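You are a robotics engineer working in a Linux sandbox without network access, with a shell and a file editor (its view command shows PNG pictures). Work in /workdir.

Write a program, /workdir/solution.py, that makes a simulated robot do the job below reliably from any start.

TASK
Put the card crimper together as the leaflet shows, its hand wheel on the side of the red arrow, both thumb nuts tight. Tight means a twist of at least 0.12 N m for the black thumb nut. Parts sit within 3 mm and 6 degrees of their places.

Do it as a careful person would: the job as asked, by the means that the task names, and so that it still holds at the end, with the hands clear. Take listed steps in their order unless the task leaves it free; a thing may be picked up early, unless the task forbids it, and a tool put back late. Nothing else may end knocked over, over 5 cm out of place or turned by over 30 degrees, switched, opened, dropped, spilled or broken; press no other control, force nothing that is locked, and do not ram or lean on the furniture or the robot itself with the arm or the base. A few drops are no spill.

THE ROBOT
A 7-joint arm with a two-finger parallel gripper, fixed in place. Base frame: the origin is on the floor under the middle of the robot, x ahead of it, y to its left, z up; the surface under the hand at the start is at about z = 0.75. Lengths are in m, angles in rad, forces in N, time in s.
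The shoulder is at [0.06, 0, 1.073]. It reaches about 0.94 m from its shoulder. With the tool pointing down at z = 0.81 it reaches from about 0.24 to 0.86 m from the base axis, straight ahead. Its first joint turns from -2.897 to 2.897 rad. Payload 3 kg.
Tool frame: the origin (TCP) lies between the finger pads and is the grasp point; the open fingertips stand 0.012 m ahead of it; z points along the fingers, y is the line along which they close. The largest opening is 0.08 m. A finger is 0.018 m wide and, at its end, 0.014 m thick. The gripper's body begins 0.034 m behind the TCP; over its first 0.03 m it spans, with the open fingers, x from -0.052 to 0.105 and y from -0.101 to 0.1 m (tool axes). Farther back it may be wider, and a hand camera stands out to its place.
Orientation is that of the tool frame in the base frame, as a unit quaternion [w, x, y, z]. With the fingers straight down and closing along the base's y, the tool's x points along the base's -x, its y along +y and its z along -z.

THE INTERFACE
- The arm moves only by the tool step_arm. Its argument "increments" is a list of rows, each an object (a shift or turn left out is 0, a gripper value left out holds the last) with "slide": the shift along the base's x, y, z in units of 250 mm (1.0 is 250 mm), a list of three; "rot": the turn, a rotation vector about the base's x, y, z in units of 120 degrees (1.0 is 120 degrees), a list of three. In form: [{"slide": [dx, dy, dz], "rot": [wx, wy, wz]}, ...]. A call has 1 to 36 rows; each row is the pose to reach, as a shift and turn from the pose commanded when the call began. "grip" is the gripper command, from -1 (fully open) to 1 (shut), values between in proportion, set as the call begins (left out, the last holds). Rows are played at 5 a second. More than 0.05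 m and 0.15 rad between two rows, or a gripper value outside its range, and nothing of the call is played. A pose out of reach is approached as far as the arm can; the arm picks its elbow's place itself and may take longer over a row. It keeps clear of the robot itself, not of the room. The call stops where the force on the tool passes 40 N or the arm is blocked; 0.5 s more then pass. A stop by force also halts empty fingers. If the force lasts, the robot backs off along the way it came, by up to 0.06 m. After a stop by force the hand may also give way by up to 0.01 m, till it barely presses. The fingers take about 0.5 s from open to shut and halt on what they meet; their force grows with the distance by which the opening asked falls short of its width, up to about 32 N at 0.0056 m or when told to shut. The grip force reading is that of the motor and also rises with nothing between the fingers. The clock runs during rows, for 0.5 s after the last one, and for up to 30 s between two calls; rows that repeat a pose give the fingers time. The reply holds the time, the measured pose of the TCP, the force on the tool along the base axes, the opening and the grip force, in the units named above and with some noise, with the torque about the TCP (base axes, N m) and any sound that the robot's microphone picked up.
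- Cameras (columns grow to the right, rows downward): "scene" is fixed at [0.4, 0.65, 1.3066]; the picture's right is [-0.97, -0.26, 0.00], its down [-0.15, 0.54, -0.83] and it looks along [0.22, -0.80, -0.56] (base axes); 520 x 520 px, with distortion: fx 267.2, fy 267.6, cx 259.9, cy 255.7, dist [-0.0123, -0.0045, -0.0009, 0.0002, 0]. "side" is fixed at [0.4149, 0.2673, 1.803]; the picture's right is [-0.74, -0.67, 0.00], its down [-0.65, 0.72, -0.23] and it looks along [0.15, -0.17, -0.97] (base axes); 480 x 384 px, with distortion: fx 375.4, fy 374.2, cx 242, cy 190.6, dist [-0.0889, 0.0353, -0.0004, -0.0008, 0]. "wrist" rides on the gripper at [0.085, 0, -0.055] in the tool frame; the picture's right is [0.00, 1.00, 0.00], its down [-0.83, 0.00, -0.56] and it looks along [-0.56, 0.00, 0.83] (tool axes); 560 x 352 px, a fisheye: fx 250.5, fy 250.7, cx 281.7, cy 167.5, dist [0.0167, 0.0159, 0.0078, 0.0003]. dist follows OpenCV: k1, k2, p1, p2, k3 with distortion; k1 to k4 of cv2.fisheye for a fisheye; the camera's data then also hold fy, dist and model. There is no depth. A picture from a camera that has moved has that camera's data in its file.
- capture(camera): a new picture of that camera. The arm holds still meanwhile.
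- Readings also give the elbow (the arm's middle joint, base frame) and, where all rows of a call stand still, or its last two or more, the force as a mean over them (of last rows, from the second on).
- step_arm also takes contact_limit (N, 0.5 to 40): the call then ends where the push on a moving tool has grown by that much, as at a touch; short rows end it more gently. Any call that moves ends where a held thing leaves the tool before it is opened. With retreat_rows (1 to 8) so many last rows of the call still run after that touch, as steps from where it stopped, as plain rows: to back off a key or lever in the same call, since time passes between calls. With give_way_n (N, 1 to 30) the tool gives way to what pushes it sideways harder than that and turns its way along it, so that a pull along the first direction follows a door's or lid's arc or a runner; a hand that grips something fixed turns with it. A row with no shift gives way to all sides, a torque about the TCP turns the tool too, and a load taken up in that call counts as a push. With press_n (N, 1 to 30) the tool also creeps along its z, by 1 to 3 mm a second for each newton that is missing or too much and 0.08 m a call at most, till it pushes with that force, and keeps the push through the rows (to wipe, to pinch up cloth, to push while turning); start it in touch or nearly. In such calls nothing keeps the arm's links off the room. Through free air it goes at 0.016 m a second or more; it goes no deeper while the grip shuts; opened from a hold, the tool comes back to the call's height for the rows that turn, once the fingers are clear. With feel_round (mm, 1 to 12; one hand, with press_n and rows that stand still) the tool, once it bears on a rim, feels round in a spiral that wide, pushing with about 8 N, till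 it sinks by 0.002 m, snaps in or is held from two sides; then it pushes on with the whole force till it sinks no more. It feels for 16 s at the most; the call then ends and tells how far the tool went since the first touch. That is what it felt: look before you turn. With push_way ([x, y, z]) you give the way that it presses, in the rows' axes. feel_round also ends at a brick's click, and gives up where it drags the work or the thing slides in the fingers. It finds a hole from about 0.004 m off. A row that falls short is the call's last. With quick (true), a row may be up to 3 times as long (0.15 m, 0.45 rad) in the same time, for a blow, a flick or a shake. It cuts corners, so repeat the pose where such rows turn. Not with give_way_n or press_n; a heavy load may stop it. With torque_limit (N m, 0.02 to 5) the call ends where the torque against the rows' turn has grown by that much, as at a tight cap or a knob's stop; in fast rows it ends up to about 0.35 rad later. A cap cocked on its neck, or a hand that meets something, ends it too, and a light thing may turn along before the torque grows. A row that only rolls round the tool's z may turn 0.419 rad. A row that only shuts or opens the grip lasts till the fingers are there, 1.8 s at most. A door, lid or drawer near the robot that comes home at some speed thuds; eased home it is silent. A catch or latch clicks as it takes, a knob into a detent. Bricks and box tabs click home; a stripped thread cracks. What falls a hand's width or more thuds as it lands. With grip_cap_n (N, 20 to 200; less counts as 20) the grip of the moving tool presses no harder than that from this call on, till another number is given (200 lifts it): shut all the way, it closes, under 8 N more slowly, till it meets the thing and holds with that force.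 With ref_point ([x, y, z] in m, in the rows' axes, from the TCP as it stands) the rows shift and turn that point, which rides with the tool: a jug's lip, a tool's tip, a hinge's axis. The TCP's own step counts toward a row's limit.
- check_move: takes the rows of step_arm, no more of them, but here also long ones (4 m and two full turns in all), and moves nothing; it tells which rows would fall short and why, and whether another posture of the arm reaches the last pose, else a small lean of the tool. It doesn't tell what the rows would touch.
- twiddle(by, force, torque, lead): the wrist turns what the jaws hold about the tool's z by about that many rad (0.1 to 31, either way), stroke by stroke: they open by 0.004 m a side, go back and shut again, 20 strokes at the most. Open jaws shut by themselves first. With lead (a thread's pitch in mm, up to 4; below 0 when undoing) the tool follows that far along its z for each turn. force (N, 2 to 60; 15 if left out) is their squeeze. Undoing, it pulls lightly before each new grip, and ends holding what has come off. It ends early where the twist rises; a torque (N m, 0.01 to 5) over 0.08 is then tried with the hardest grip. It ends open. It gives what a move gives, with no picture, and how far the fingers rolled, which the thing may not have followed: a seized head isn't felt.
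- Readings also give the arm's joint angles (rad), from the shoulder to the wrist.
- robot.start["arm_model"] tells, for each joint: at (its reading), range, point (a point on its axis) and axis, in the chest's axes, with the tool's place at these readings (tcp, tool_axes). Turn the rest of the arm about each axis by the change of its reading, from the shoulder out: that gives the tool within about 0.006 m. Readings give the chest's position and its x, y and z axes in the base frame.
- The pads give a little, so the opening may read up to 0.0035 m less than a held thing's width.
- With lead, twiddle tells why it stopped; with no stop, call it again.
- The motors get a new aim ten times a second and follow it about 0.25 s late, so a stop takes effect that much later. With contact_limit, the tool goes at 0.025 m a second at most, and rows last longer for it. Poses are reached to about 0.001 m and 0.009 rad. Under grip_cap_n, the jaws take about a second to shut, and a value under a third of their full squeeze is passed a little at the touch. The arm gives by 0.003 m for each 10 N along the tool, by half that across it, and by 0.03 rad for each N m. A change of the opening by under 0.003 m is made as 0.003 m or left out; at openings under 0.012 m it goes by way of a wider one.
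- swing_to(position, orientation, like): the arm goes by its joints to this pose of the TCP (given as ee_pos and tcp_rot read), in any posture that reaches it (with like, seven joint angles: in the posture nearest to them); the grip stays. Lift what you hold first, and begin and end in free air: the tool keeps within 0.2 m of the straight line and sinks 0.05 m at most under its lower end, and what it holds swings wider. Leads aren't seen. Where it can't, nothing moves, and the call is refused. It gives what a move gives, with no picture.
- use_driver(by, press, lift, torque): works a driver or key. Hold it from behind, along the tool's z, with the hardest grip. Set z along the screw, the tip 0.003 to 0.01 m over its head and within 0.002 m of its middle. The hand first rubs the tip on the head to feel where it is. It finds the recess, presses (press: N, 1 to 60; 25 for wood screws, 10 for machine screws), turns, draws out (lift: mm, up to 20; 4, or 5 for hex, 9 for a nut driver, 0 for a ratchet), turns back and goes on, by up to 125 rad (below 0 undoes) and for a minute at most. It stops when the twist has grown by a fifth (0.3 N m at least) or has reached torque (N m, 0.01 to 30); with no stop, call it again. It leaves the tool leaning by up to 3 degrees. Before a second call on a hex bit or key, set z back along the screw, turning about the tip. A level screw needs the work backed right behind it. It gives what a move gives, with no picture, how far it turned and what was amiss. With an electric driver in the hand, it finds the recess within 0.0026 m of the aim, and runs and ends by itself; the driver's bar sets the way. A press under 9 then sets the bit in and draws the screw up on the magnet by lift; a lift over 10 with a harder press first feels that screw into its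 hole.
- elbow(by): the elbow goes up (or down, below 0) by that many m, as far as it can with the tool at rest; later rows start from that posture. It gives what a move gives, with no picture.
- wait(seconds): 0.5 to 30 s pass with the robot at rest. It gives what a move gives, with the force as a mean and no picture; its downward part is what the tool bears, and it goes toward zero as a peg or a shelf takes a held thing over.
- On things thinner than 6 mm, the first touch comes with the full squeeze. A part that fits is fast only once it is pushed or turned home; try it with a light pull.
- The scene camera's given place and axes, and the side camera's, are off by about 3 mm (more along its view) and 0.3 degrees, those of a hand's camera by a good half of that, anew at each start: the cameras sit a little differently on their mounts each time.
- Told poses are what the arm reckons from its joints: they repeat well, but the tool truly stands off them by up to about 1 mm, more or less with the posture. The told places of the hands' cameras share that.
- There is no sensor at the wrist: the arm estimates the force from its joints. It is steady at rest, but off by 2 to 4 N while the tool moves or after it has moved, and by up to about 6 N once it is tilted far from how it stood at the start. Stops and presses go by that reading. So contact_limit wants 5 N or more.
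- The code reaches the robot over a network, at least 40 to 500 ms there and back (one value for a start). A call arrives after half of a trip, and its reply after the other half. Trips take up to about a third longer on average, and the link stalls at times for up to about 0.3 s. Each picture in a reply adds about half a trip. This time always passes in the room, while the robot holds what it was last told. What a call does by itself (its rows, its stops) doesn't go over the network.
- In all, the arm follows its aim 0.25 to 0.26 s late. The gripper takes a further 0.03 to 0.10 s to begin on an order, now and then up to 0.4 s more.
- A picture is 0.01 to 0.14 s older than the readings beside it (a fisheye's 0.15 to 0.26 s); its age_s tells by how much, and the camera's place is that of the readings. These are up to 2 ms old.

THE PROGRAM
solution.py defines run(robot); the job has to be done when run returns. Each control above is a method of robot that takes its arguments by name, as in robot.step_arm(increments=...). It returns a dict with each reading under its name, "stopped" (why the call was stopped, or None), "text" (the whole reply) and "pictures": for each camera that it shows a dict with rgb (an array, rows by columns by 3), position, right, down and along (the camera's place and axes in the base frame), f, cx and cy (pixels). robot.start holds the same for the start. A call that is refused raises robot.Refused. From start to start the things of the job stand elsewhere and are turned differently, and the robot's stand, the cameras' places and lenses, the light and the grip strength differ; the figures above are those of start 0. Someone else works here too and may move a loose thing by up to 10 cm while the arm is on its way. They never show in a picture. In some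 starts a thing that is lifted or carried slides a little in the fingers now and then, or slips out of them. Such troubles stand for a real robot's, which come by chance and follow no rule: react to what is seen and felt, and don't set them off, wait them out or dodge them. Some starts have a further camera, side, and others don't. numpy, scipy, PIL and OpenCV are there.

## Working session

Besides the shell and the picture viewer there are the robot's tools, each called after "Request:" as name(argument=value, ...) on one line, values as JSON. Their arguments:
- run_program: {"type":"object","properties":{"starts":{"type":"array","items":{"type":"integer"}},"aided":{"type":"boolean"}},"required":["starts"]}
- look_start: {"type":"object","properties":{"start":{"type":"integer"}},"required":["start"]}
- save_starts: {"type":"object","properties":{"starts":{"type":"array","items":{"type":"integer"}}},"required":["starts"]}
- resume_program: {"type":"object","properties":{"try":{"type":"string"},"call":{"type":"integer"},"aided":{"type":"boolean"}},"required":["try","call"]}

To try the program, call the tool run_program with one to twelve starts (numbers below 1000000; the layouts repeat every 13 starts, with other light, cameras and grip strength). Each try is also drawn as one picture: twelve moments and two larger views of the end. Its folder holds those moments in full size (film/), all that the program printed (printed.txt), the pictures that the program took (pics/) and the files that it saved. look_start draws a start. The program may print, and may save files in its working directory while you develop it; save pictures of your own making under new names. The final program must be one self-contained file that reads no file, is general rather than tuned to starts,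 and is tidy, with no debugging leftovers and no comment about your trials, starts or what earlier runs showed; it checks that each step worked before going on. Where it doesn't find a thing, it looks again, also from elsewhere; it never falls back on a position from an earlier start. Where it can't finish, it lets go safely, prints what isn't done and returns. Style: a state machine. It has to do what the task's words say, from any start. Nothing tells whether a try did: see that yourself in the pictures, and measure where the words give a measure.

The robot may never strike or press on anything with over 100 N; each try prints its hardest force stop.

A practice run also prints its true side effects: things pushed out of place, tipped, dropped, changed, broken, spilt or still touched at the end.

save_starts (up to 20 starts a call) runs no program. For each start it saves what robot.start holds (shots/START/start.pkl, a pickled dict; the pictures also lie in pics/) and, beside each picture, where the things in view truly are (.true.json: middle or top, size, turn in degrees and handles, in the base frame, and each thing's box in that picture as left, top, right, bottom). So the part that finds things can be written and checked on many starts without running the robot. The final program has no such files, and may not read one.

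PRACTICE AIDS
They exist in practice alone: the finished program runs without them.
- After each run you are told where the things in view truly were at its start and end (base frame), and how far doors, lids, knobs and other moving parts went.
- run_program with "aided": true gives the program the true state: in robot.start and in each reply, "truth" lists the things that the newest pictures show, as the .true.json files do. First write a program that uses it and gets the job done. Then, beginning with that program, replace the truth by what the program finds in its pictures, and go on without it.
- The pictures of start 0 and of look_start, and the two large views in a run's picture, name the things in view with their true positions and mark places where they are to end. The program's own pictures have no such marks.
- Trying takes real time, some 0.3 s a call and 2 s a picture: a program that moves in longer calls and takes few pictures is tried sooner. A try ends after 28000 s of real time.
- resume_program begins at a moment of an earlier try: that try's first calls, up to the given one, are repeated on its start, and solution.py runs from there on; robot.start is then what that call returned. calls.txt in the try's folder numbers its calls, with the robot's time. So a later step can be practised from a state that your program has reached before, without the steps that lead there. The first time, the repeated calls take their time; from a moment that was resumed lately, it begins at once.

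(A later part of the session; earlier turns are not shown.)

```bash
cd /workdir && cat final.sh && ./final.sh; wc -l solution.py && sed -n 1,420p solution.py
```

```text
#!/bin/bash
cd /workdir
cat src/{m0_geom,m1_parts,m2_vision,m2b_find,m2c_world,m3_arm,m4_plan,m5_job}.py | grep -v "^ *print('   " | grep -v "STATE(self, state)" > solution.py
python3 -c "import runpy; runpy.run_path('solution.py')"
1881 solution.py
import copy
import functools
import heapq
import itertools

import cv2
import numpy as np
from scipy.spatial.transform import Rotation

# ----------------------------------------------------------------------------
# Poses and shapes
# ----------------------------------------------------------------------------

X, Y, Z = np.eye(3)
MM = 0.001
DEG = np.pi / 180
GRAZING = 0.25


def turn(vector):
    """The rotation matrix of a rotation vector."""
    return cv2.Rodrigues(np.asarray(vector, float))[0]


def turn_vector(matrix):
    return Rotation.from_matrix(matrix).as_rotvec()


def unit(v):
    return v / (np.linalg.norm(v, axis=-1, keepdims=True) + 1e-12)


def heading(v):
    return np.arctan2(v[1], v[0])


def spreads(*values):
    """Three lengths in mm and three angles in degrees, in m and rad."""
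    return np.array(values) * np.repeat([MM, DEG], 3)


def angle_between(a, b):
    return np.arccos(np.clip(unit(a) @ unit(b), -1, 1))


def shortest_turn(a, b):
    """The smallest rotation that takes direction a to direction b."""
    return turn(unit(np.cross(a, b)) * angle_between(a, b))


class Pose:
    """A place p and an orientation R. Pose @ Pose chains, Pose @ points maps."""

    def __init__(self, p=(0, 0, 0), R=np.eye(3)):
        self.p, self.R = np.array(p, float), np.array(R, float)

    def __matmul__(self, other):
        if isinstance(other, Pose):
            return Pose(self.R @ other.p + self.p, self.R @ other.R)
        return np.asarray(other) @ self.R.T + self.p

    @property
    def inv(self):
        return Pose(-self.p @ self.R, self.R.T)

    def shifted(self, shift):
        return Pose(self.p + shift, self.R)

    def twisted(self, twist):
        """Shifted by twist[:3] and turned about its own origin by twist[3:]."""
        return Pose(self.p + twist[:3], turn(twist[3:]) @ self.R)

    def twist_to(self, other):
        return np.r_[other.p - self.p, turn_vector(other.R @ self.R.T)]


class Solid:
    """A convex prism along one of the axes: a box, or a rod if it has a radius."""

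    def __init__(self, lo, hi, stuff=None, bevel=0.0, rod_axis=None):
        self.mid, self.half = (hi + lo) / 2 * MM, np.abs(hi - lo) / 2 * MM
        self.stuff, self.bevel, self.rod_axis = stuff, bevel * MM, rod_axis
        if rod_axis is not None:
            self.axis, self.u, self.v = np.roll(np.eye(3), -rod_axis, axis=0)
            self.radius, self.reach = self.half @ self.u, self.half @ self.axis

    def distance(self, points):
        """Signed distance of points from the surface."""
        d = points - self.mid
        if self.rod_axis is None:
            q = np.abs(d) - self.half
        else:
            q = np.stack([np.abs(d @ self.axis) - self.reach,
                          np.hypot(d @ self.u, d @ self.v) - self.radius], -1)
        return np.linalg.norm(np.maximum(q, 0), axis=-1) + np.minimum(q.max(-1), 0)

    def entry(self, eye, rays, grow=0.0):
        """How far along each unit ray from eye the solid begins (inf if it is missed)."""
        o = eye - self.mid
        rays = np.where(np.abs(rays) < 1e-9, 1e-9, rays)
        a, b = (-self.half - grow - o) / rays, (self.half + grow - o) / rays
        near, far = np.minimum(a, b).max(-1), np.maximum(a, b).min(-1)
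        if self.rod_axis is not None:
            ou, ov, du, dv = o @ self.u, o @ self.v, rays @ self.u, rays @ self.v
            qa, qb = du * du + dv * dv, ou * du + ov * dv
            disc = qb * qb - qa * (ou * ou + ov * ov - (self.radius + grow) ** 2)
            root = np.sqrt(np.maximum(disc, 0))
            near = np.maximum(near, (-qb - root) / qa)
            far = np.where(disc > 0, np.minimum(far, (-qb + root) / qa), -1)
        return np.where((near < far) & (far > 0), near, np.inf)

    def ring(self, count):
        a = np.arange(count)[:, None] * 2 * np.pi / count
        return np.cos(a) * self.u + np.sin(a) * self.v

    def edges(self, spacing):
        """Rows of point, tangent and the two face normals along the sharp edges."""
        rows = []
        if self.rod_axis is not None:
            for out in self.ring(max(12, int(round(2 * np.pi * self.radius / spacing)))):
                for side in (-1, 1):
                    point = self.mid + out * self.radius + side * self.reach * self.axis
                    rows.append((point, np.cross(self.axis, out), out, side * self.axis))
            return rows
        for k in range(3):
            along, u, v = np.roll(np.eye(3), -k, axis=0)
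            for s in spread(self.half[k], spacing):
                for a, b in itertools.product((-1, 1), repeat=2):
                    rows.append((self.mid + s * along + (a * u + b * v) * self.half,
                                 along, a * u, b * v))
        return rows

    def flanks(self, eye, spacing):
        """Points and tangents on the two lines that bound a rod as seen from eye."""
        o = eye - self.mid
        o = o - (o @ self.axis) * self.axis
        c = self.radius / (np.linalg.norm(o) + 1e-9)
        if c >= 1:
            return np.zeros((0, 3)), np.zeros((0, 3))
        across = np.sqrt(1 - c * c) * np.cross(self.axis, unit(o))
        line = self.mid + spread(self.reach, spacing)[:, None] * self.axis
        points = np.vstack([line + self.radius * (c * unit(o) + s * across) for s in (-1, 1)])
        return points, np.tile(self.axis, (len(points), 1))

    def skin(self, spacing):
        """Points all over the surface."""
        counts = np.maximum(2, np.ceil(2 * self.half / spacing).astype(int) + 1)
        grid = np.stack(np.meshgrid(*[np.linspace(-1, 1, n) for n in counts]), -1).reshape(-1, 3)
        grid = grid[np.abs(grid).max(1) > 0.999]
        if self.rod_axis is not None:
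            a, b = grid @ self.u, grid @ self.v
            scale = np.maximum(np.abs(a), np.abs(b)) / (np.hypot(a, b) + 1e-9)
            grid = grid * np.where(self.axis > 0, 1, scale[:, None])
        return self.mid + grid * self.half


def spread(half, spacing):
    """Evenly spread places between -half and half that keep off the ends."""
    count = max(1, int(round(2 * half / spacing)))
    return ((np.arange(count) + 0.5) / count * 2 - 1) * half


def box(xs, ys, zs, stuff=None, bevel=0.0):
    """A box from its spans in mm."""
    return Solid(*np.array([xs, ys, zs], float).T, stuff, bevel)


def rod(axis, span, radius, stuff=None, bevel=0.0, at=(0, 0, 0)):
    """A cylinder along an axis (0 to 2), in mm."""
    lo, hi = np.array(at, float) - radius, np.array(at, float) + radius
    lo[axis], hi[axis] = span
    return Solid(lo, hi, stuff, bevel, axis)


class Shape:
    """A rigid thing made of solids, with its bores given as rods."""

    def __init__(self, solids, spacing=3 * MM, bores=()):
        self.solids, self.spacing = solids, spacing
        self.skin = np.vstack([s.skin(2 * spacing) for s in solids])
        self.radius = np.linalg.norm(self.skin, axis=1).max()
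        rows = [s.edges(spacing) for s in solids]
        bevels = np.concatenate([[s.bevel] * len(r) for s, r in zip(solids, rows)])
        rows = np.vstack(rows)
        point, n1, n2 = rows[:, 0], 0.3 * MM * rows[:, 2], 0.3 * MM * rows[:, 3]
        a, b, c = (self.distance(point + d) < 0 for d in (n1 - n2, n2 - n1, n1 + n2))
        ridge, groove = ~a & ~b & ~c, (a != b) & c
        self.edges, self.bevels = rows[ridge | groove], (bevels * ridge)[ridge | groove]
        self.rims = np.array([row for s in bores for row in s.edges(spacing / 2)]).reshape(-1, 4, 3)

    def distance(self, points):
        return np.min([s.distance(points) for s in self.solids], axis=0)

    def cast(self, eye, rays, grow=0.0):
        """The distance along each ray to the shape, and the index of the solid met (or -1)."""
        entries = np.array([s.entry(eye, rays, grow) for s in self.solids])
        depth = entries.min(0)
        return depth, np.where(np.isfinite(depth), entries.argmin(0), -1)

    def outline(self, eye):
        """The lines that show from eye: points, tangents, and how far the bevels move them.
        A face that is seen at a grazing angle mirrors what is behind it, so its far edge is left out."""
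        facing = np.sum(unit(eye - self.edges[:, :1]) * self.edges[:, 2:], 2).max(1) > GRAZING
        points, tangents, n1, n2 = self.edges[facing].transpose(1, 0, 2)
        sight = eye - points
        side = unit(np.cross(sight, tangents))
        side *= np.sign(np.sum(side * (n1 + n2), 1))[:, None]
        bounding = np.sum(sight * n1, 1) * np.sum(sight * n2, 1) < 0
        bulge = np.where(bounding[:, None], side, unit(n1 + n2))
        insets = (bulge - n1 - n2) * self.bevels[facing, None]
        flanks = [s.flanks(eye, self.spacing) for s in self.solids if s.rod_axis is not None]
        rims = self.rims[np.sum(unit(eye - self.rims[:, 0]) * self.rims[:, 3], 1) > 0.3]
        points = np.vstack([points] + [p for p, _ in flanks] + [rims[:, 0]])
        tangents = np.vstack([tangents] + [t for _, t in flanks] + [rims[:, 1]])
        insets = np.vstack([insets, np.zeros((len(points) - len(insets), 3))])
        span = np.linalg.norm(points - eye, axis=1)
        shown = self.cast(eye, (points - eye) / span[:, None], -0.15 * MM)[0] > span
        return points[shown], tangents[shown], insets[shown]


# ----------------------------------------------------------------------------
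# The things of the job and the hand (spans in mm, each in its own axes)
# ----------------------------------------------------------------------------

TABLE_Z, STAND_RADIUS = 0.75, 0.33
SIDES = (1, -1)
STUD_TOP = 140.6 * MM


def stud_place(side):
    return np.array([70, 19, 0]) * side * MM


def make_frame():
    """The origin is under the middle of the base; the red arrow is at the +x end."""
    solids = [box((-110, 110), (-55, 55), (0, 14.5), "green", 2.0)]
    for s in SIDES:
        xs = (62 * s, 78 * s)
        solids += [box(xs, (6.5 * k, 29 * k), (14.5, 102), "green", 0.3) for k in SIDES]
        solids += [box(xs, (-6.5, 6.5), (14.5, 37.6), "green"),
                   rod(2, (102, STUD_TOP / MM), 3, "steel", 1.2, stud_place(s) / MM)]
    return Shape(solids, 4 * MM)


def make_roller(with_wheel):
    solids = [rod(0, (-61, 61), 17.85, "steel"), rod(0, (-83.8, -61), 5.85, "steel", 0.8),
              rod(0, (61, 90 if with_wheel else 83.8), 5.85, "steel", 0.8)]
    return Shape(solids + [rod(0, (90, 104), 23.5, "red", 1.6)] * with_wheel)


FRAME = make_frame()
WHEEL_ROLLER, PLAIN_ROLLER = make_roller(True), make_roller(False)
BLOCK = Shape([box((-8.5, 8.5), (-6, 6), (-15, 15), "brass", 0.5)]
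              + [box((8.5 * s, 11.5 * s), (-9.3, 9.3), (-1.8, 15), "brass", 0.5) for s in SIDES],
              1.5 * MM)
BRIDGE = Shape([box((-88, 88), (-28, 28), (-5, 4.7), "green", 0.4)], 3 * MM,
               [rod(2, (-5, 4.7), 3.25, at=stud_place(s) / MM) for s in SIDES])
NUT = Shape([rod(2, (-3.5, 8.5), 13.55, "black"), rod(2, (-8.5, -3.5), 8, "black")], 1.5 * MM,
            [rod(2, (-8.5, 8.5), 2.8)])
BOARD = Shape([box((-107.5, 107.5), (-80, 80), (0, 8), "wood")], 6 * MM)
POSTS = Shape([box((x - 4, x + 4), (y + y0, y + y1), (8, top), "wood") for x in (-82, 62) for y in (-42, 42)
               for y0, y1, top in ((-14, -7, 38), (-7, 7, 29), (7, 14, 38))])
BATTENS = Shape([box((x - 5, x + 5), (10, 70), (8, 16), "wood") for x in (-45, 45)])
LEAFLET = Shape([box((-213, 213), (0, 308), (-100, 1))], 20 * MM)
LEAFLET_SLOPE = 60 * DEG

CAMERA_MOUNT = Pose((0.085, 0, -0.055),
                    np.array([[0, 1, 0], [-0.8266, 0, -0.5629], [-0.5629, 0, 0.8266]]).T)
HAND_BODY = [box((-23, 23), (-103, 103), (-50, -34)), box((-32, 32), (-104, 104), (-102, -46)),
             box((-52, -30), (-19, 19), (-82, -42)), box((30, 80), (-7, 7), (-95, -64)),
             box((72, 103), (-16, 16), (-87, -46)), box((100, 114), (-16, 16), (-82, -56)),
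             box((-45, 45), (-95, 45), (-145, -100)), rod(2, (-260, -145), 48)]
HAND_BODY_SKIN = np.vstack([s.skin(6 * MM) for s in HAND_BODY[:6]]
                           + [s.skin(14 * MM) for s in HAND_BODY[6:]])
FINGER = [((-9, 9), (0, 14), (-7, 12)), ((-10.5, 10.5), (8, 20), (-18, -6)),
          ((-10.5, 10.5), (11, 26), (-34, -13))]


def fingers(gap):
    return [box(xs, (np.array(ys) + gap / 2 / MM) * s, zs) for xs, ys, zs in FINGER for s in SIDES]


@functools.lru_cache(maxsize=None)
def finger_skin(gap):
    return np.vstack([s.skin(3 * MM) for s in fingers(gap)])


class Thing:
    """Something on the table: its kind, its shape and where it was last seen."""

    def __init__(self, kind, shape, pose):
        self.kind, self.shape, self.pose = kind, shape, pose


class Relief:
    """A height map of things over the table, to test what a move from above would touch."""

    def __init__(self, things, clutter, centre, half, cell):
        self.cell, self.corner = cell, np.array(centre[:2]) - half
        count = int(2 * half / cell)
        self.height = np.full((count, count), TABLE_Z, np.float32)
        self.widened = {}
        for point in clutter[np.argsort(clutter[:, 2])]:
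            i, j = ((point[:2] - self.corner) / cell).astype(int).tolist()
            cv2.circle(self.height, (j, i), int(18 * MM / cell), float(point[2]), -1)
        for thing in things:
            for solid in thing.shape.solids:
                cells = self.cells(thing.pose @ solid.skin(1.0 if solid.rod_axis is None else solid.radius / 2))
                (i0, j0), (i1, j1) = np.maximum(cells.min(0) - 1, 0), np.minimum(cells.max(0) + 2, count)
                ij = np.stack(np.mgrid[i0:i1, j0:j1], -1)
                eye = thing.pose.p + 50 * Z
                rays = unit(np.dstack([self.corner + (ij + 0.5) * cell,
                                       np.full(ij.shape[:2], thing.pose.p[2])]) - eye)
                depth = solid.entry(thing.pose.inv @ eye, rays @ thing.pose.R, cell / 2)
                patch = self.height[i0:i1, j0:j1]
                np.maximum(patch, eye[2] + depth * rays[..., 2] - cell / 2, out=patch)

    def cells(self, points):
        return np.clip((points[..., :2] - self.corner) / self.cell, 0, len(self.height) - 1).astype(int)

    def top(self, points, margin):
        """The greatest height within margin of each point."""
        reach = int(round(margin / self.cell))
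        if reach not in self.widened:
            disc = cv2.getStructuringElement(cv2.MORPH_ELLIPSE, (2 * reach + 1,) * 2)
            self.widened[reach] = cv2.dilate(self.height, disc)
        ij = self.cells(points)
        return self.widened[reach][ij[..., 0], ij[..., 1]]

    def headroom(self, points, margin):
        """How far the points can sink before one comes within margin of anything."""
        return np.min(points[..., 2] - self.top(points, margin), axis=-1) - margin


# ----------------------------------------------------------------------------
# Seeing: pictures, and fitting shapes to them
# ----------------------------------------------------------------------------

def ramp(x, lo, hi):
    return np.clip((x - lo) / (hi - lo), 0, 1)


def sample(image, pixels):
    """The image at any array of (column, row) places; zero outside it."""
    flat = np.asarray(pixels, np.float32).reshape(-1, 2)
    padded = np.vstack([flat, np.zeros((-len(flat) % 512 + 512, 2), np.float32)]).reshape(-1, 512, 2)
    values = cv2.remap(image, padded, None, cv2.INTER_LINEAR).reshape(-1, *image.shape[2:])
    return values[:len(flat)].reshape(np.shape(pixels)[:-1] + image.shape[2:])


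class Camera:
    """The wrist camera: its fisheye lens, its mount on the tool and its colour cast."""

    def __init__(self, picture):
        self.focal = np.array([picture["f"], picture["fy"]])
        self.centre = np.array([picture["cx"], picture["cy"]])
        self.bend = np.r_[np.array(picture["dist"])[3::-1], 1]
        rows, columns = picture["rgb"].shape[:2]
        self.rays = self.ray(np.dstack(np.meshgrid(np.arange(columns), np.arange(rows))))
        self.mount, self.greys, self.masks = CAMERA_MOUNT, [], {}

    def pixel(self, points):
        r = np.hypot(points[..., 0], points[..., 1]) + 1e-12
        angle = np.arctan2(r, points[..., 2])
        scale = angle * np.polyval(self.bend, angle * angle) / r
        return points[..., :2] * scale[..., None] * self.focal + self.centre

    def ray(self, pixels):
        m = (pixels - self.centre) / self.focal
        angle = bent = np.linalg.norm(m, axis=-1, keepdims=True)
        for _ in range(12):
            angle = bent / np.polyval(self.bend, angle * angle)
        return np.concatenate([unit(m) * np.sin(angle), np.cos(angle)], -1)

    def clear(self, gap=None):
        """1 where the picture shows the room; 0 in the dark corners, on the hand's body
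        and, if their gap is given, on the fingers."""
        key = gap and round(gap, 3)
        if key not in self.masks:
            rays = self.rays @ CAMERA_MOUNT.R.T
            solids = HAND_BODY[:2] + ([] if key is None else fingers(key))
            free = np.all([np.isinf(s.entry(CAMERA_MOUNT.p, rays, 1.2 * MM)) for s in solids], 0)
            free &= self.rays[..., 2] > np.cos(61 * DEG)
            self.masks[key] = cv2.erode(free.astype(np.float32), np.ones((3, 3)), borderValue=0)
        return self.masks[key]


class View:
    """One picture, with the tool's pose and the stuff that each pixel seems to show."""

    def __init__(self, camera, picture, tcp, gap):
        axes = np.array([picture["right"], picture["down"], picture["along"]]).T
        self.tool = Pose(tcp, Rotation.from_matrix(axes @ CAMERA_MOUNT.R.T).as_matrix())
        self.camera, self.clear = camera, camera.clear(gap)
        self.rgb = cv2.GaussianBlur(picture["rgb"].astype(np.float32), (0, 0), 0.7)
        shown = self.rgb[self.clear > 0][::7]
        grey = shown[(shown.min(1) > 0.75 * shown.max(1)) & (shown[:, 1] > 80)]
        if len(grey):
            camera.greys.append(np.median(grey, 0))

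    @property
    def eye(self):
        return self.tool @ self.camera.mount

    def in_hand(self):
        """The same view in the tool's axes, with what lies in front of the fingers."""
        view = copy.copy(self)
        view.tool, view.clear = Pose(), self.camera.clear()
        vars(view).pop("stuff", None)
        return view

    def hide(self, shape, pose):
        """Leaves out the pixels that a held part covers."""
        rays = self.camera.rays[::2, ::2] @ (pose.R.T @ self.eye.R).T
        free = np.isinf(shape.cast(pose.inv @ self.eye.p, rays, 0.5 * MM)[0]).astype(np.float32)
        self.clear = self.clear * cv2.erode(cv2.resize(free, self.clear.shape[::-1]), np.ones((3, 3)))

    def pixel(self, points):
        return self.camera.pixel(self.eye.inv @ points)
```

```bash
cd /workdir && sed -n 420,900p solution.py
```

```text
    def rays(self, pixels):
        return self.camera.ray(pixels) @ self.eye.R.T

    def tone(self):
        """The picture with its dark parts lifted and its colours stressed, to show edges."""
        lifted = 16 * np.sqrt(self.rgb + 4)
        return lifted + 1.5 * (lifted - lifted.mean(2, keepdims=True))

    def stuff(self):
        """For each stuff, how much each pixel looks like it (0 to 1)."""
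        red, light, blue = np.log((self.rgb + 4) / (np.median(self.camera.greys, 0) + 4)).transpose(2, 0, 1)
        warm, yellow = red - light, light - blue
        plain = 1 - ramp(np.hypot(warm, 0.8 * yellow), 0.14, 0.26)
        shade = cv2.blur(np.clip(light, -0.45, 0.15), (61, 61)) - light
        slope = np.hypot(*np.gradient(cv2.GaussianBlur(light, (0, 0), 0.7)))
        busy = cv2.GaussianBlur(np.minimum(slope, 0.06) * plain, (0, 0), 1.5) - np.median(slope)
        maps = {"green": ramp(-warm, 0.06, 0.2) * ramp(yellow + 0.12 * warm, -0.01, 0.04),
                "red": ramp(warm - 0.6 * yellow, 0.25, 0.55),
                "brass": ramp(yellow, 0.48, 0.68) * ramp(warm, 0.03, 0.13),
                "wood": ramp(yellow, 0.14, 0.24) * ramp(warm, 0.07, 0.15) * ramp(-yellow, -0.68, -0.48),
                "black": ramp(shade, 0.3, 0.55) * (1 - ramp(np.hypot(warm, yellow), 0.22, 0.34)),
                "steel": ramp(busy, 0.004, 0.025) * plain * ramp(light, -1.1, -0.8)}
        maps["paper"] = ramp(cv2.morphologyEx(light, cv2.MORPH_CLOSE, np.ones((5, 5))), -0.3, 0.6)
        maps["glare"] = ramp(self.rgb.max(2) / max(self.rgb.max(), 200), 0.86, 0.96) * (1 - maps["wood"])
        return {name: (m * self.clear).astype(np.float32) for name, m in maps.items()}

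    def shows(self, points, others):
        """Which points are in the picture and not behind the hand or the other things."""
        shown = sample(self.clear, self.pixel(points)) > 0.99
        sight = points - self.eye.p
        span, rays = np.linalg.norm(sight, axis=1), unit(sight)
        for other in others:
            eye, offset = other.pose.inv @ self.eye.p, other.pose.p - self.eye.p
            near = shown & (offset @ offset - (rays @ offset) ** 2 < other.shape.radius ** 2)
            if near.any():
                shown[near] = other.shape.cast(eye, rays[near] @ other.pose.R)[0] > span[near] - 1.5 * MM
        return shown

    def outline(self, shape, pose, others):
        """The shape's lines that show: points in its axes, their pixels, the normals
        there, and the share of its near side that they make up."""
        eye = pose.inv @ self.eye.p
        points, tangents, insets = shape.outline(eye)
        keep = np.abs(np.sum(unit(points - eye) * tangents, 1)) < 0.97
        facing = keep.sum()
        keep &= self.shows(pose @ points, others)
        points, tangents = (points + insets)[keep], tangents[keep]
        pixels = self.pixel(pose @ points)
        along = unit(self.pixel(pose @ (points + 0.1 * MM * tangents)) - pixels)
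        return points, pixels, along[:, ::-1] * [1, -1], len(points) / max(facing, 1)

    def sides(self, shape, pose, pixels, gaps):
        """The shape's stuff (or "none") that should show on either side of each pixel."""
        names = np.array([s.stuff for s in shape.solids] + ["none"])
        return [names[shape.cast(pose.inv @ self.eye.p, self.rays(pixels + k * gaps) @ pose.R)[1]] for k in SIDES]

    def edges(self, pixels, normals, reach):
        """How far along each normal the likeliest edge lies, and how clear it is (0 to 1)."""
        steps = np.arange(-reach - 1.5, reach + 1.51, 0.5)
        line = pixels[:, None] + steps[:, None] * normals[:, None]
        along = (normals[:, ::-1] * [1, -1])[:, None]
        profile = sum(sample(self.tone, line + k * along) for k in (-1, 0, 1)) / 3
        slope = np.linalg.norm(profile[:, 2:] - profile[:, :-2], axis=2)
        before, here, after = slope[:, :-2], slope[:, 1:-1], slope[:, 2:]
        steps, line = steps[2:-2], line[:, 2:-2]
        peaks = here * ((here >= before) & (here > after)) * (sample(self.clear, line) > 0.99)
        best = np.argmax(np.sqrt(peaks) * np.exp(-0.5 * (steps / reach) ** 2), 1)
        a, b, c, peak = (m[np.arange(len(best)), best] for m in (before, here, after, peaks))
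        return steps[best] + 0.25 * np.clip((a - c) / (a - 2 * b + c - 1e-9), -2, 2), ramp(peak, 2, 9)

    def motion(self, points):
        """How each point's pixel moves as the point does: an array of 2 by 3 matrices."""
        base = self.pixel(points)
        return np.stack([self.pixel(points + 0.1 * MM * axis) - base for axis in (X, Y, Z)], -1) / (0.1 * MM)

    def agreement(self, shape, pose, shifts, blur, others):
        """How well the picture agrees with the shape at the pose moved by each shift,
        and the share of its outline that shows."""
        points, pixels, normals, share = self.outline(shape, pose, others)
        if len(points) < 12:
            return np.zeros(len(shifts)), 0.0
        few = slice(None, None, 1 + len(points) // 200)
        points, pixels, normals = points[few], pixels[few], normals[few]
        motion = self.motion(pose @ points)
        gap = np.maximum(1.3, blur * np.linalg.norm(motion[:, 0], axis=1))[:, None] * normals
        moved = (shifts @ motion.reshape(-1, 3).T).reshape(len(shifts), -1, 2) + pixels
        sides = self.sides(shape, pose, pixels, gap)
        contrast = np.linalg.norm(sample(self.tone, moved + gap) - sample(self.tone, moved - gap), axis=2)
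        evidence = np.zeros(moved.shape[:2], np.float32)
        for k, here, there in ((1, *sides), (-1, *sides[::-1])):
            for name in set(here) - {"none"}:
                own = np.flatnonzero(here == name)
                inside = sample(self.stuff[name], moved[:, own] + k * gap[own])
                outside = sample(self.stuff[name], moved[:, own] - (3 if name == "steel" else 1) * k * gap[own])
                edge = contrast[:, own] / (contrast[:, own] + 10)
                if name == "brass":
                    inside = np.maximum(inside, edge * sample(self.stuff["glare"], moved[:, own] + k * gap[own]))
                rim = there[own] != name
                evidence[:, own] += np.where(rim, inside * (1 - outside + edge), inside * (0.25 + edge)) / 2
        return evidence.mean(1), share


def agreement(shape, pose, views, others, shifts=np.zeros((1, 3)), blur=0.0):
    """The mean agreement of the views (0 to about 1); what is hidden counts a little against it."""
    scores, shares = zip(*[view.agreement(shape, pose, shifts, blur, others) for view in views])
    return np.array(shares) @ np.array(scores) / (0.8 * sum(shares) + 0.2 * len(views))


def fit(shape, pose, views, others, doubt, reaches=(5, 3, 2, 1.5), camera=None, prior=None):
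    """Moves the pose till the shape's lines lie on the edges in the views.

    doubt is how far the pose may be from the prior: six spreads, of shift and of turn.
    With a camera given, its mount is corrected as well.
    Returns the pose and the share of the lines that found an edge.
    """
    prior = prior or pose
    trust = 1 / np.array(doubt) ** 2
    found = 0.0
    for reach in reaches:
        sightings = []
        for view in views:
            points, pixels, normals, _ = view.outline(shape, pose, others)
            offsets, clarity = view.edges(pixels, normals, reach)
            sightings.append((view, points, pixels + offsets[:, None] * normals, normals, clarity))
        clarity = np.concatenate([s[-1] for s in sightings])
        if len(clarity) < 12:
            return pose, 0.0
        for _ in range(3):
            slopes, misses = [], []
            for view, points, edges, normals, _ in sightings:
                points = pose @ points
                pull = np.einsum("ni,nij->nj", normals, view.motion(points))
                mount = -np.hstack([pull @ view.tool.R, np.cross(points - view.eye.p, pull) @ view.tool.R])
                slopes.append(np.hstack([pull, np.cross(points - pose.p, pull), mount * (camera is not None)]))
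                misses.append(np.sum((edges - view.pixel(points)) * normals, 1))
            slopes, misses = np.vstack(slopes), np.concatenate(misses)
            weights = clarity / (1 + (misses / (0.1 + 0.25 * reach)) ** 2)
            A, b = slopes.T @ (slopes * weights[:, None]), slopes.T @ (misses * weights)
            A[:6, :6] += np.diag(trust)
            b[:6] += trust * pose.twist_to(prior)
            firmness = 1 / np.repeat([2 * MM, 0.5 * DEG], 3) ** 2
            A[6:, 6:] += np.diag(firmness)
            if camera:
                b[6:] += firmness * camera.mount.twist_to(CAMERA_MOUNT)
            step = np.linalg.solve(A, b)
            pose = pose.twisted(step[:6])
            if camera:
                camera.mount = camera.mount.twisted(step[6:])
        found = np.mean(clarity * (np.abs(misses) < 0.9))
    return pose, found


# ----------------------------------------------------------------------------
# Finding things
# ----------------------------------------------------------------------------

class Kind:
    """What to look for. Each rest is a way to lie: a turn, the height of the origin
    over what bears it, and after how many degrees of yaw it looks the same again.
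    What bears it is one of the floors or, if it has fallen onto the frame, of the perches."""

    def __init__(self, name, count, shape, stuff, rests, floors, perches, width, doubt, sure=0.6):
        self.name, self.count, self.shape, self.stuff = name, count, shape, stuff
        self.floors, self.perches, self.width = np.array(floors) * MM, np.array(perches) * MM, width * MM
        self.sure, self.doubt = sure, doubt
        self.small = shape.radius < 0.05
        stride = 20 if self.small else 10
        self.rests = [Pose(Z * (TABLE_Z + height * MM), turn(yaw * DEG * Z) @ turn(np.array(tilt) * DEG))
                      for tilt, height, period in rests for yaw in range(0, period, stride)]
        self.height = np.mean([rest.p[2] for rest in self.rests])


LEVEL = (0, 0, 0)
ON_TABLE = spreads(20, 20, 0.3, 0.1, 0.1, 10)
FLAT = spreads(10, 10, 10, 0.03, 0.03, 10)
LOOSE = spreads(10, 10, 10, 10, 10, 10)
FRAME_KIND = Kind("frame", 1, FRAME, "green", [(LEVEL, 0, 180)], [0], [], 110, ON_TABLE)
BOARD_KIND = Kind("board", 2, BOARD, "wood", [(LEVEL, 0, 180)], [0], [], 150, ON_TABLE, 0.42)
WHEEL_KIND = Kind("hand wheel roller", 1, WHEEL_ROLLER, "red", [(LEVEL, 18, 360)], [2, 10, 18], [80, 90], 30, LOOSE)
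PLAIN_KIND = Kind("plain roller", 1, PLAIN_ROLLER, "steel", [(LEVEL, 18, 180)], [0, 8, 17], [80, 90], 50, LOOSE)
BRIDGE_KIND = Kind("bridge", 1, BRIDGE, "green", [(LEVEL, 5, 180)], [0, 8, 16], [116, 128, 140], 56, LOOSE, 0.66)
BLOCK_KIND = Kind("brass block", 2, BLOCK, "brass",
                  [(LEVEL, 15, 180), ((180, 0, 0), 15, 180), ((90, 0, 0), 9.4, 360), ((0, 90, 0), 11.6, 360)],
                  [0, 4, 8, 14], [94, 102], 20, LOOSE, 0.45)
NUT_KIND = Kind("thumb nut", 2, NUT, "black",
                [(LEVEL, 8.5, 1), ((180, 0, 0), 8.5, 1), ((42, 0, 0), 11.6, 360), ((90, 0, 0), 13.4, 360)],
                [0, 4, 8, 14], [126], 22, LOOSE)


def spots(kind, views, others, height, hub):
    """Yields the places at a height where the views agree on most of the kind's stuff;
    those near the hub come first."""
    cell = 5 * MM
    xy = np.stack(np.mgrid[-0.4:1.15:cell, -1.05:1.05:cell], -1)
    places = np.dstack([xy, np.full(xy.shape[:2], height)])
    total, weight = np.zeros((2,) + xy.shape[:2], np.float32)
    for view in views:
        span = np.linalg.norm(places - view.eye.p, axis=2)
        near = span < 0.75
        closeness = view.shows(places[near], others) / span[near] ** 2
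        total[near] += closeness * sample(view.stuff[kind.stuff], view.pixel(places[near]))
        weight[near] += closeness
    centre, around = (cv2.GaussianBlur(total / (weight + 1), (0, 0), k * kind.width / cell) for k in (0.3, 0.9))
    share = (centre - 1.25 * around) * (np.linalg.norm(xy, axis=2) > STAND_RADIUS)
    if hub is not None:
        share *= 1 - ramp(np.linalg.norm(places - hub, axis=2), 0.45, 0.85)
    while share.max() > 0.06:
        place = places[np.unravel_index(share.argmax(), share.shape)]
        share[np.linalg.norm(places - place, axis=2) < 0.8 * kind.width] = 0
        yield place


def best_views(views, place, radius):
    """Up to four views that show all within the radius of the place, and show it large."""
    around = place + lattice(radius / 2, 2, [0])
    worth = np.array([sample(v.clear, v.pixel(around)).mean() ** 2 / np.linalg.norm(place - v.eye.p) for v in views])
    return [views[k] for k in np.argsort(-worth)[:4] if worth[k] >= 0.2 * worth.max()]


def lattice(step, count, heights):
    return np.array(list(itertools.product(*[np.arange(-count, count + 1) * step] * 2, heights)))


def best_try(shape, poses, shifts, blur, views, others):
    """For each pose, its best agreement over the shifts and the pose so shifted; the best first."""
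    tries = []
    for pose in poses:
        scores = agreement(shape, pose, views, others, shifts, blur) * vacant(shape, pose, shifts, others)
        tries.append((scores.max(), pose.shifted(shifts[scores.argmax()])))
    return sorted(tries, key=lambda t: -t[0])


def vacant(shape, pose, shifts, others):
    """Whether the shape's core keeps out of the other things, for each shift."""
    core = pose @ (shape.solids[0].mid + np.outer((-0.8, 0, 0.8), shape.solids[0].half * X))
    free = np.ones(len(shifts), bool)
    for other in others:
        near = np.linalg.norm(other.pose.p - pose.p) < other.shape.radius + shape.radius + 0.05
        if near and (other.shape is not BOARD or shape is BOARD):
            free &= other.shape.distance(other.pose.inv @ (core + shifts[:, None])).min(1) > 1 * MM
    return free


def merit(shape, pose, views, others, found):
    """From 0 to 1: how sure it is that the shape stands at the pose."""
    return np.sqrt(found * agreement(shape, pose, views, others)[0])


def rate(shape, pose, views, others):
    """The merit of a pose as it is."""
    return merit(shape, pose, views, others, fit(shape, pose, views, others, [1e-6] * 6, (1.5,))[1])


def stands_out(shape, pose, views, others):
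    """Whether the views agree better with the shape at the pose than at any place round it."""
    shifts = lattice(4 * MM, 10, [0]) @ pose.R.T
    scores = agreement(shape, pose, views, others, shifts, 2 * MM)
    return scores[len(shifts) // 2] > 1.1 * scores[np.linalg.norm(shifts, axis=1) > 6 * MM].max()


def settle(kind, pose, views, others, reaches=(5, 4, 3, 2, 1.5), doubt=None):
    """The pose fitted to the views, and its merit."""
    pose, found = fit(kind.shape, pose, views, others, kind.doubt if doubt is None else doubt, reaches)
    possible = vacant(kind.shape, pose, np.zeros((1, 3)), others)[0] and (pose @ kind.shape.solids[0].mid)[2] > TABLE_Z
    return pose, merit(kind.shape, pose, views, others, found) * possible


def locate(kind, views, others, place, span, by_wheel=False):
    """The pose near the place that agrees best with the views, and its merit."""
    shape, step = kind.shape, span / 4
    floors = kind.perches if len(kind.perches) and place[2] > TABLE_Z + 0.07 else kind.floors
    poses = [rest.shifted(np.r_[place[:2], floors[0]] - by_wheel * rest.R @ shape.solids[-1].mid) for rest in kind.rests]
    tries = best_try(shape, poses, lattice(step, 4, floors - floors[0]), step / 2, views[:3], others)
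    if kind.small:
        return max((settle(kind, pose, views, others) for _, pose in tries[:8]), key=lambda r: r[1])
    results = []
    nods = np.array((-1, 0, 1) if len(floors) > 1 else (0,))
    for _, pose in tries[:3]:
        for fine in (1 / 2, 1 / 4):
            lengthwise = np.outer(np.arange(-12, 13) * fine * 7 * MM, pose.R[:, 0])
            pose = best_try(shape, [pose], lengthwise, fine * step, views, others)[0][1]
            turns = [pose.twisted(np.r_[0, 0, 0, (a * Z + b * pose.R[:, 1]) * fine * 7 * DEG])
                     for a in (-1, 0, 1) for b in nods]
            shifts = lattice(fine * step, 2, nods * fine * 8 * MM)
            pose = best_try(shape, turns, shifts, fine * step / 2, views, others)[0][1]
        results.append(settle(kind, pose, views, others, (3, 2, 1.5)))
    return max(results, key=lambda r: r[1])


def measure(kind, guess, views, others):
    """The pose of a part from close views, and its merit. One that seems to lie
    almost flat is taken to lie flat, unless the views speak against that."""
    pose, score = max(locate(kind, views, others, guess.p, 0.012 + 0.1 * kind.shape.radius),
                      settle(kind, guess, views, others), key=lambda result: result[1])
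    up = max((pose.R @ rest.R[2] for rest in kind.rests), key=lambda way: way[2])
    if angle_between(up, Z) < 5 * DEG:
        flat = settle(kind, Pose(pose.p, shortest_turn(up, Z) @ pose.R), views, others, (3, 2, 1.5), FLAT)
        if flat[1] > score - 0.03:
            return flat
    return pose, score


def relief_points(first, second):
    """Points above the table, from the parallax between two views a few cm apart."""
    a, b = (np.clip(view.rgb.mean(2), 0, 255).astype(np.uint8) for view in (first, second))
    mask = cv2.erode(first.clear.astype(np.uint8), np.ones((15, 15)), borderValue=0)
    corners = cv2.goodFeaturesToTrack(a, 900, 0.004, 4, mask=mask)
    if corners is None:
        return np.zeros((0, 3))
    u = first.rays(corners[:, 0])
    guess = second.pixel(first.eye.p + u * np.clip((TABLE_Z + 0.04 - first.eye.p[2]) / u[:, 2:], 0.2, 0.6))
    guess = guess.astype(np.float32).reshape(corners.shape)
    tracked, ok, error = cv2.calcOpticalFlowPyrLK(a, b, corners, guess, winSize=(11, 11), maxLevel=2,
                                                  flags=cv2.OPTFLOW_USE_INITIAL_FLOW)
    v = second.rays(tracked[:, 0])
    across = np.cross(u, v)
    depth = np.sum(np.cross(second.eye.p - first.eye.p, v) * across, 1) / (np.sum(across ** 2, 1) + 1e-12)
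    points = first.eye.p + u * depth[:, None]
    good = (ok[:, 0] > 0) & (error[:, 0] < 10) & (depth > 0.1) & (depth < 0.8)
    good &= np.linalg.norm(second.pixel(points) - tracked[:, 0], axis=1) < 0.6
    good &= sample(cv2.erode(second.clear, np.ones((11, 11))), tracked[:, 0]) > 0.99
    return points[good & (points[:, 2] > TABLE_Z + 0.015) & (points[:, 2] < TABLE_Z + 0.3)]


def leaning_sheet(points):
    """The pose of the leaning sheet that most of the points lie on, from the middle of its foot."""
    best = np.zeros((0, 3))
    for yaw in np.arange(0, 360, 0.5) * DEG:
        R = turn(yaw * Z) @ turn(LEAFLET_SLOPE * X)
        depths = points @ R[:, 2]
        order = np.argsort(depths)
        counts = np.searchsorted(depths[order], depths[order] + 10 * MM) - np.arange(len(points))
        if counts.max(initial=0) > len(best):
            best, axes = points[order[counts.argmax():][:counts.max()]], R
    if len(best) < 40:
        return None
    sheet = best[np.linalg.norm(best - np.median(best, 0), axis=1) < 0.33]
    foot = sheet.mean(0) + axes[:, 1] * (TABLE_Z - sheet[:, 2].mean()) / axes[2, 1]
    ends = np.percentile((sheet - foot) @ axes[:, 0], (1, 99))
    return Pose(foot + axes[:, 0] * ends.mean(), axes)


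def sheet_by_border(pose, views):
    """The sheet's pose near the given one at which it is brightest against what lies round it."""
    corners = np.array([(-210, 303, 0), (-210, 2, 0), (210, 2, 0), (210, 303, 0)]) * MM
    border = np.vstack([np.linspace(a, b, 25) for a, b in zip(corners, corners[1:])])
    outward = np.repeat([-X, -Y, X], 25, axis=0)
    for step in (4 * MM, 1 * MM):
        poses = [pose.twisted(np.r_[shift, k * step * 5 * Z]) for shift in lattice(step, 8, [0]) for k in range(-4, 5)]
        rims = [np.array([p @ (border + side * (step + 2 * MM) * outward) for p in poses]) for side in (-1, 1)]
        contrast = 0
        for view in views:
            inner, outer = (sample(view.stuff["paper"], view.pixel(rim)) for rim in rims)
            contrast += np.sum(np.clip(inner - outer, -0.3, 0.3) * (sample(view.clear, view.pixel(rims[1])) > 0.99), 1)
        pose = poses[np.argmax(contrast)]
    return pose


# ----------------------------------------------------------------------------
# What is known of the table
# ----------------------------------------------------------------------------

HALF_TURN = Pose(R=turn(np.pi * Z))
FRAME_DRIFT = spreads(5, 5, 1, 0.15, 0.15, 2)


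class Trouble(Exception):
    """A step did not go as planned."""


class World:
    """The frame with the parts in it, the loose parts, and what else stands about."""

    def __init__(self):
        self.frame, self.leaflet = None, None
        self.boards, self.fittings, self.mounted, self.loose = [], [], [], []
        self.clutter, self.mirages = np.zeros((0, 3)), []

    def things(self, without=None):
        things = [self.frame, self.leaflet] + self.boards + self.fittings + self.mounted + self.loose
        return [thing for thing in things if thing is not None and thing is not without]

    def relief(self, centre=None, without=None):
        """A fine relief about a centre, or a coarse one of the whole table."""
        area = ((0.3, 0), 1.1, 4 * MM) if centre is None else (centre, 0.3, 1 * MM)
        return Relief(self.things(without), self.clutter, *area)

    def move_frame(self, pose):
        for thing in self.mounted:
            thing.pose = pose @ self.frame.pose.inv @ thing.pose
        self.frame.pose = pose

    def follow_frame(self, views, hiders=()):
        """Measures the frame anew; tells whether it is still about where it was."""
        others = [*self.mounted, *hiders]
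        pose, merit = settle(FRAME_KIND, self.frame.pose, views, others, (5, 3, 2, 1.5), FRAME_DRIFT)
        stayed = merit > 0.3 and stands_out(FRAME, pose, views, others)
        if stayed:
            self.move_frame(pose)
        return stayed

    def find_frame(self, views):
        """Finds the frame in the views, unless they show that it has stayed where it was."""
        if self.frame and self.follow_frame(best_views(views, self.frame.pose.p, 0.12)):
            return
        found = self.gather(FRAME_KIND, views, 1, [self.leaflet] if self.leaflet else [])
        if not found:
            raise Trouble("the frame is not to be seen")
        self.frame = self.frame or found[0]
        same_way = found[0].pose.R[:, 0] @ self.frame.pose.R[:, 0] > 0
        self.move_frame(found[0].pose if same_way else found[0].pose @ HALF_TURN)

    def measure_frame(self, views, camera):
        """Fits the frame to close views and reads the red arrow. A bare frame corrects the camera's mount, too."""
        pose, _ = locate(FRAME_KIND, views, self.mounted, self.frame.pose.p, 0.012)
        pose = Pose(pose.p * [1, 1, 0] + TABLE_Z * Z, turn(heading(pose.R[:, 0]) * Z))
        arrow = lattice(3 * MM, 2, [0]) + np.array([97, -40, 14.5]) * MM
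        self.move_frame(max((pose, pose @ HALF_TURN), key=lambda way: sum(
            sample(view.stuff["red"], view.pixel(way @ arrow)).mean() for view in views)))
        mount = camera.mount
        pose, found = fit(FRAME, self.frame.pose, views, self.mounted, spreads(20, 20, 0.02, 0.03, 0.03, 10),
                          (5, 3, 2, 1.5, 1.5), None if self.mounted else camera)
        if merit(FRAME, pose, views, self.mounted, found) < (0.45 if self.mounted else 0.55):
            camera.mount = mount
            raise Trouble("the frame is not where it was seen")
        self.move_frame(pose)

    def find_leaflet(self, pairs):
        pose = None if self.leaflet else leaning_sheet(np.vstack([relief_points(*pair) for pair in pairs]))
        if pose:
            self.leaflet = Thing(None, LEAFLET, sheet_by_border(pose, [pair[0] for pair in pairs]))

    def haunts(self, kind, views, count, known):
        """Yields the likeliest spots for a kind: first on the table, then on top of the frame."""
        hub = self.frame and self.frame.pose.p
        yield from itertools.islice(spots(kind, views, known, kind.height + kind.floors.mean(), hub), count + 5)
        if len(kind.perches):
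            aloft = spots(kind, views, known, kind.height + kind.perches.mean(), hub)
            yield from itertools.islice((p for p in aloft if np.all(np.abs(self.frame.pose.inv @ p) < (0.13, 0.04, 1))), 2)

    def gather(self, kind, views, count, known):
        """Up to count things of a kind, from the likeliest spots in the views."""
        found, doubtful = [], []
        for place in self.haunts(kind, views, count, known) if count else ():
            others = known + found
            if any(other.shape.distance(other.pose.inv @ place) < 0 for other in found):
                continue
            pose, merit = locate(kind, best_views(views, place, 0.8 * kind.shape.radius), others, place,
                                 0.012 + 0.25 * kind.width, kind is WHEEL_KIND)
            thing = Thing(kind, kind.shape, pose)
            merit -= 0.15 * sum(k is kind and np.linalg.norm(p - pose.p) < 0.02 for k, p in self.mirages)
            if merit > kind.sure:
                found.append(thing)
            elif merit > 0.3:
                doubtful.append((merit, thing))
            if len(found) == count:
                break
        for _, thing in sorted(doubtful, key=lambda d: -d[0]):
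            if len(found) < count and vacant(kind.shape, thing.pose, np.zeros((1, 3)), found)[0]:
                found.append(thing)
        return found

    def take_stock(self, views, pairs):
        """Finds anew all that stands round the frame; pairs are views a few cm apart."""
        points = np.vstack([relief_points(*pair) for pair in pairs])
        self.boards, self.fittings, self.loose = [], [], []
        for kind in (BRIDGE_KIND, WHEEL_KIND, PLAIN_KIND, BLOCK_KIND, NUT_KIND):
            missing = kind.count - sum(thing.kind is kind for thing in self.mounted)
            self.loose += self.gather(kind, views, missing, self.things())
        self.boards = self.gather(BOARD_KIND, views, 2, self.things())
        self.find_fittings(views)
        for thing in self.things():
            points = points[thing.shape.distance(thing.pose.inv @ points) > 0.035]
        company = np.sum(np.linalg.norm(points[:, None] - points[None], axis=2) < 0.02, 1)
        self.clutter = points[company > 4]

    def find_fittings(self, views):
        """Puts the cradle's posts and the bridge's battens on the boards that carry them."""
```

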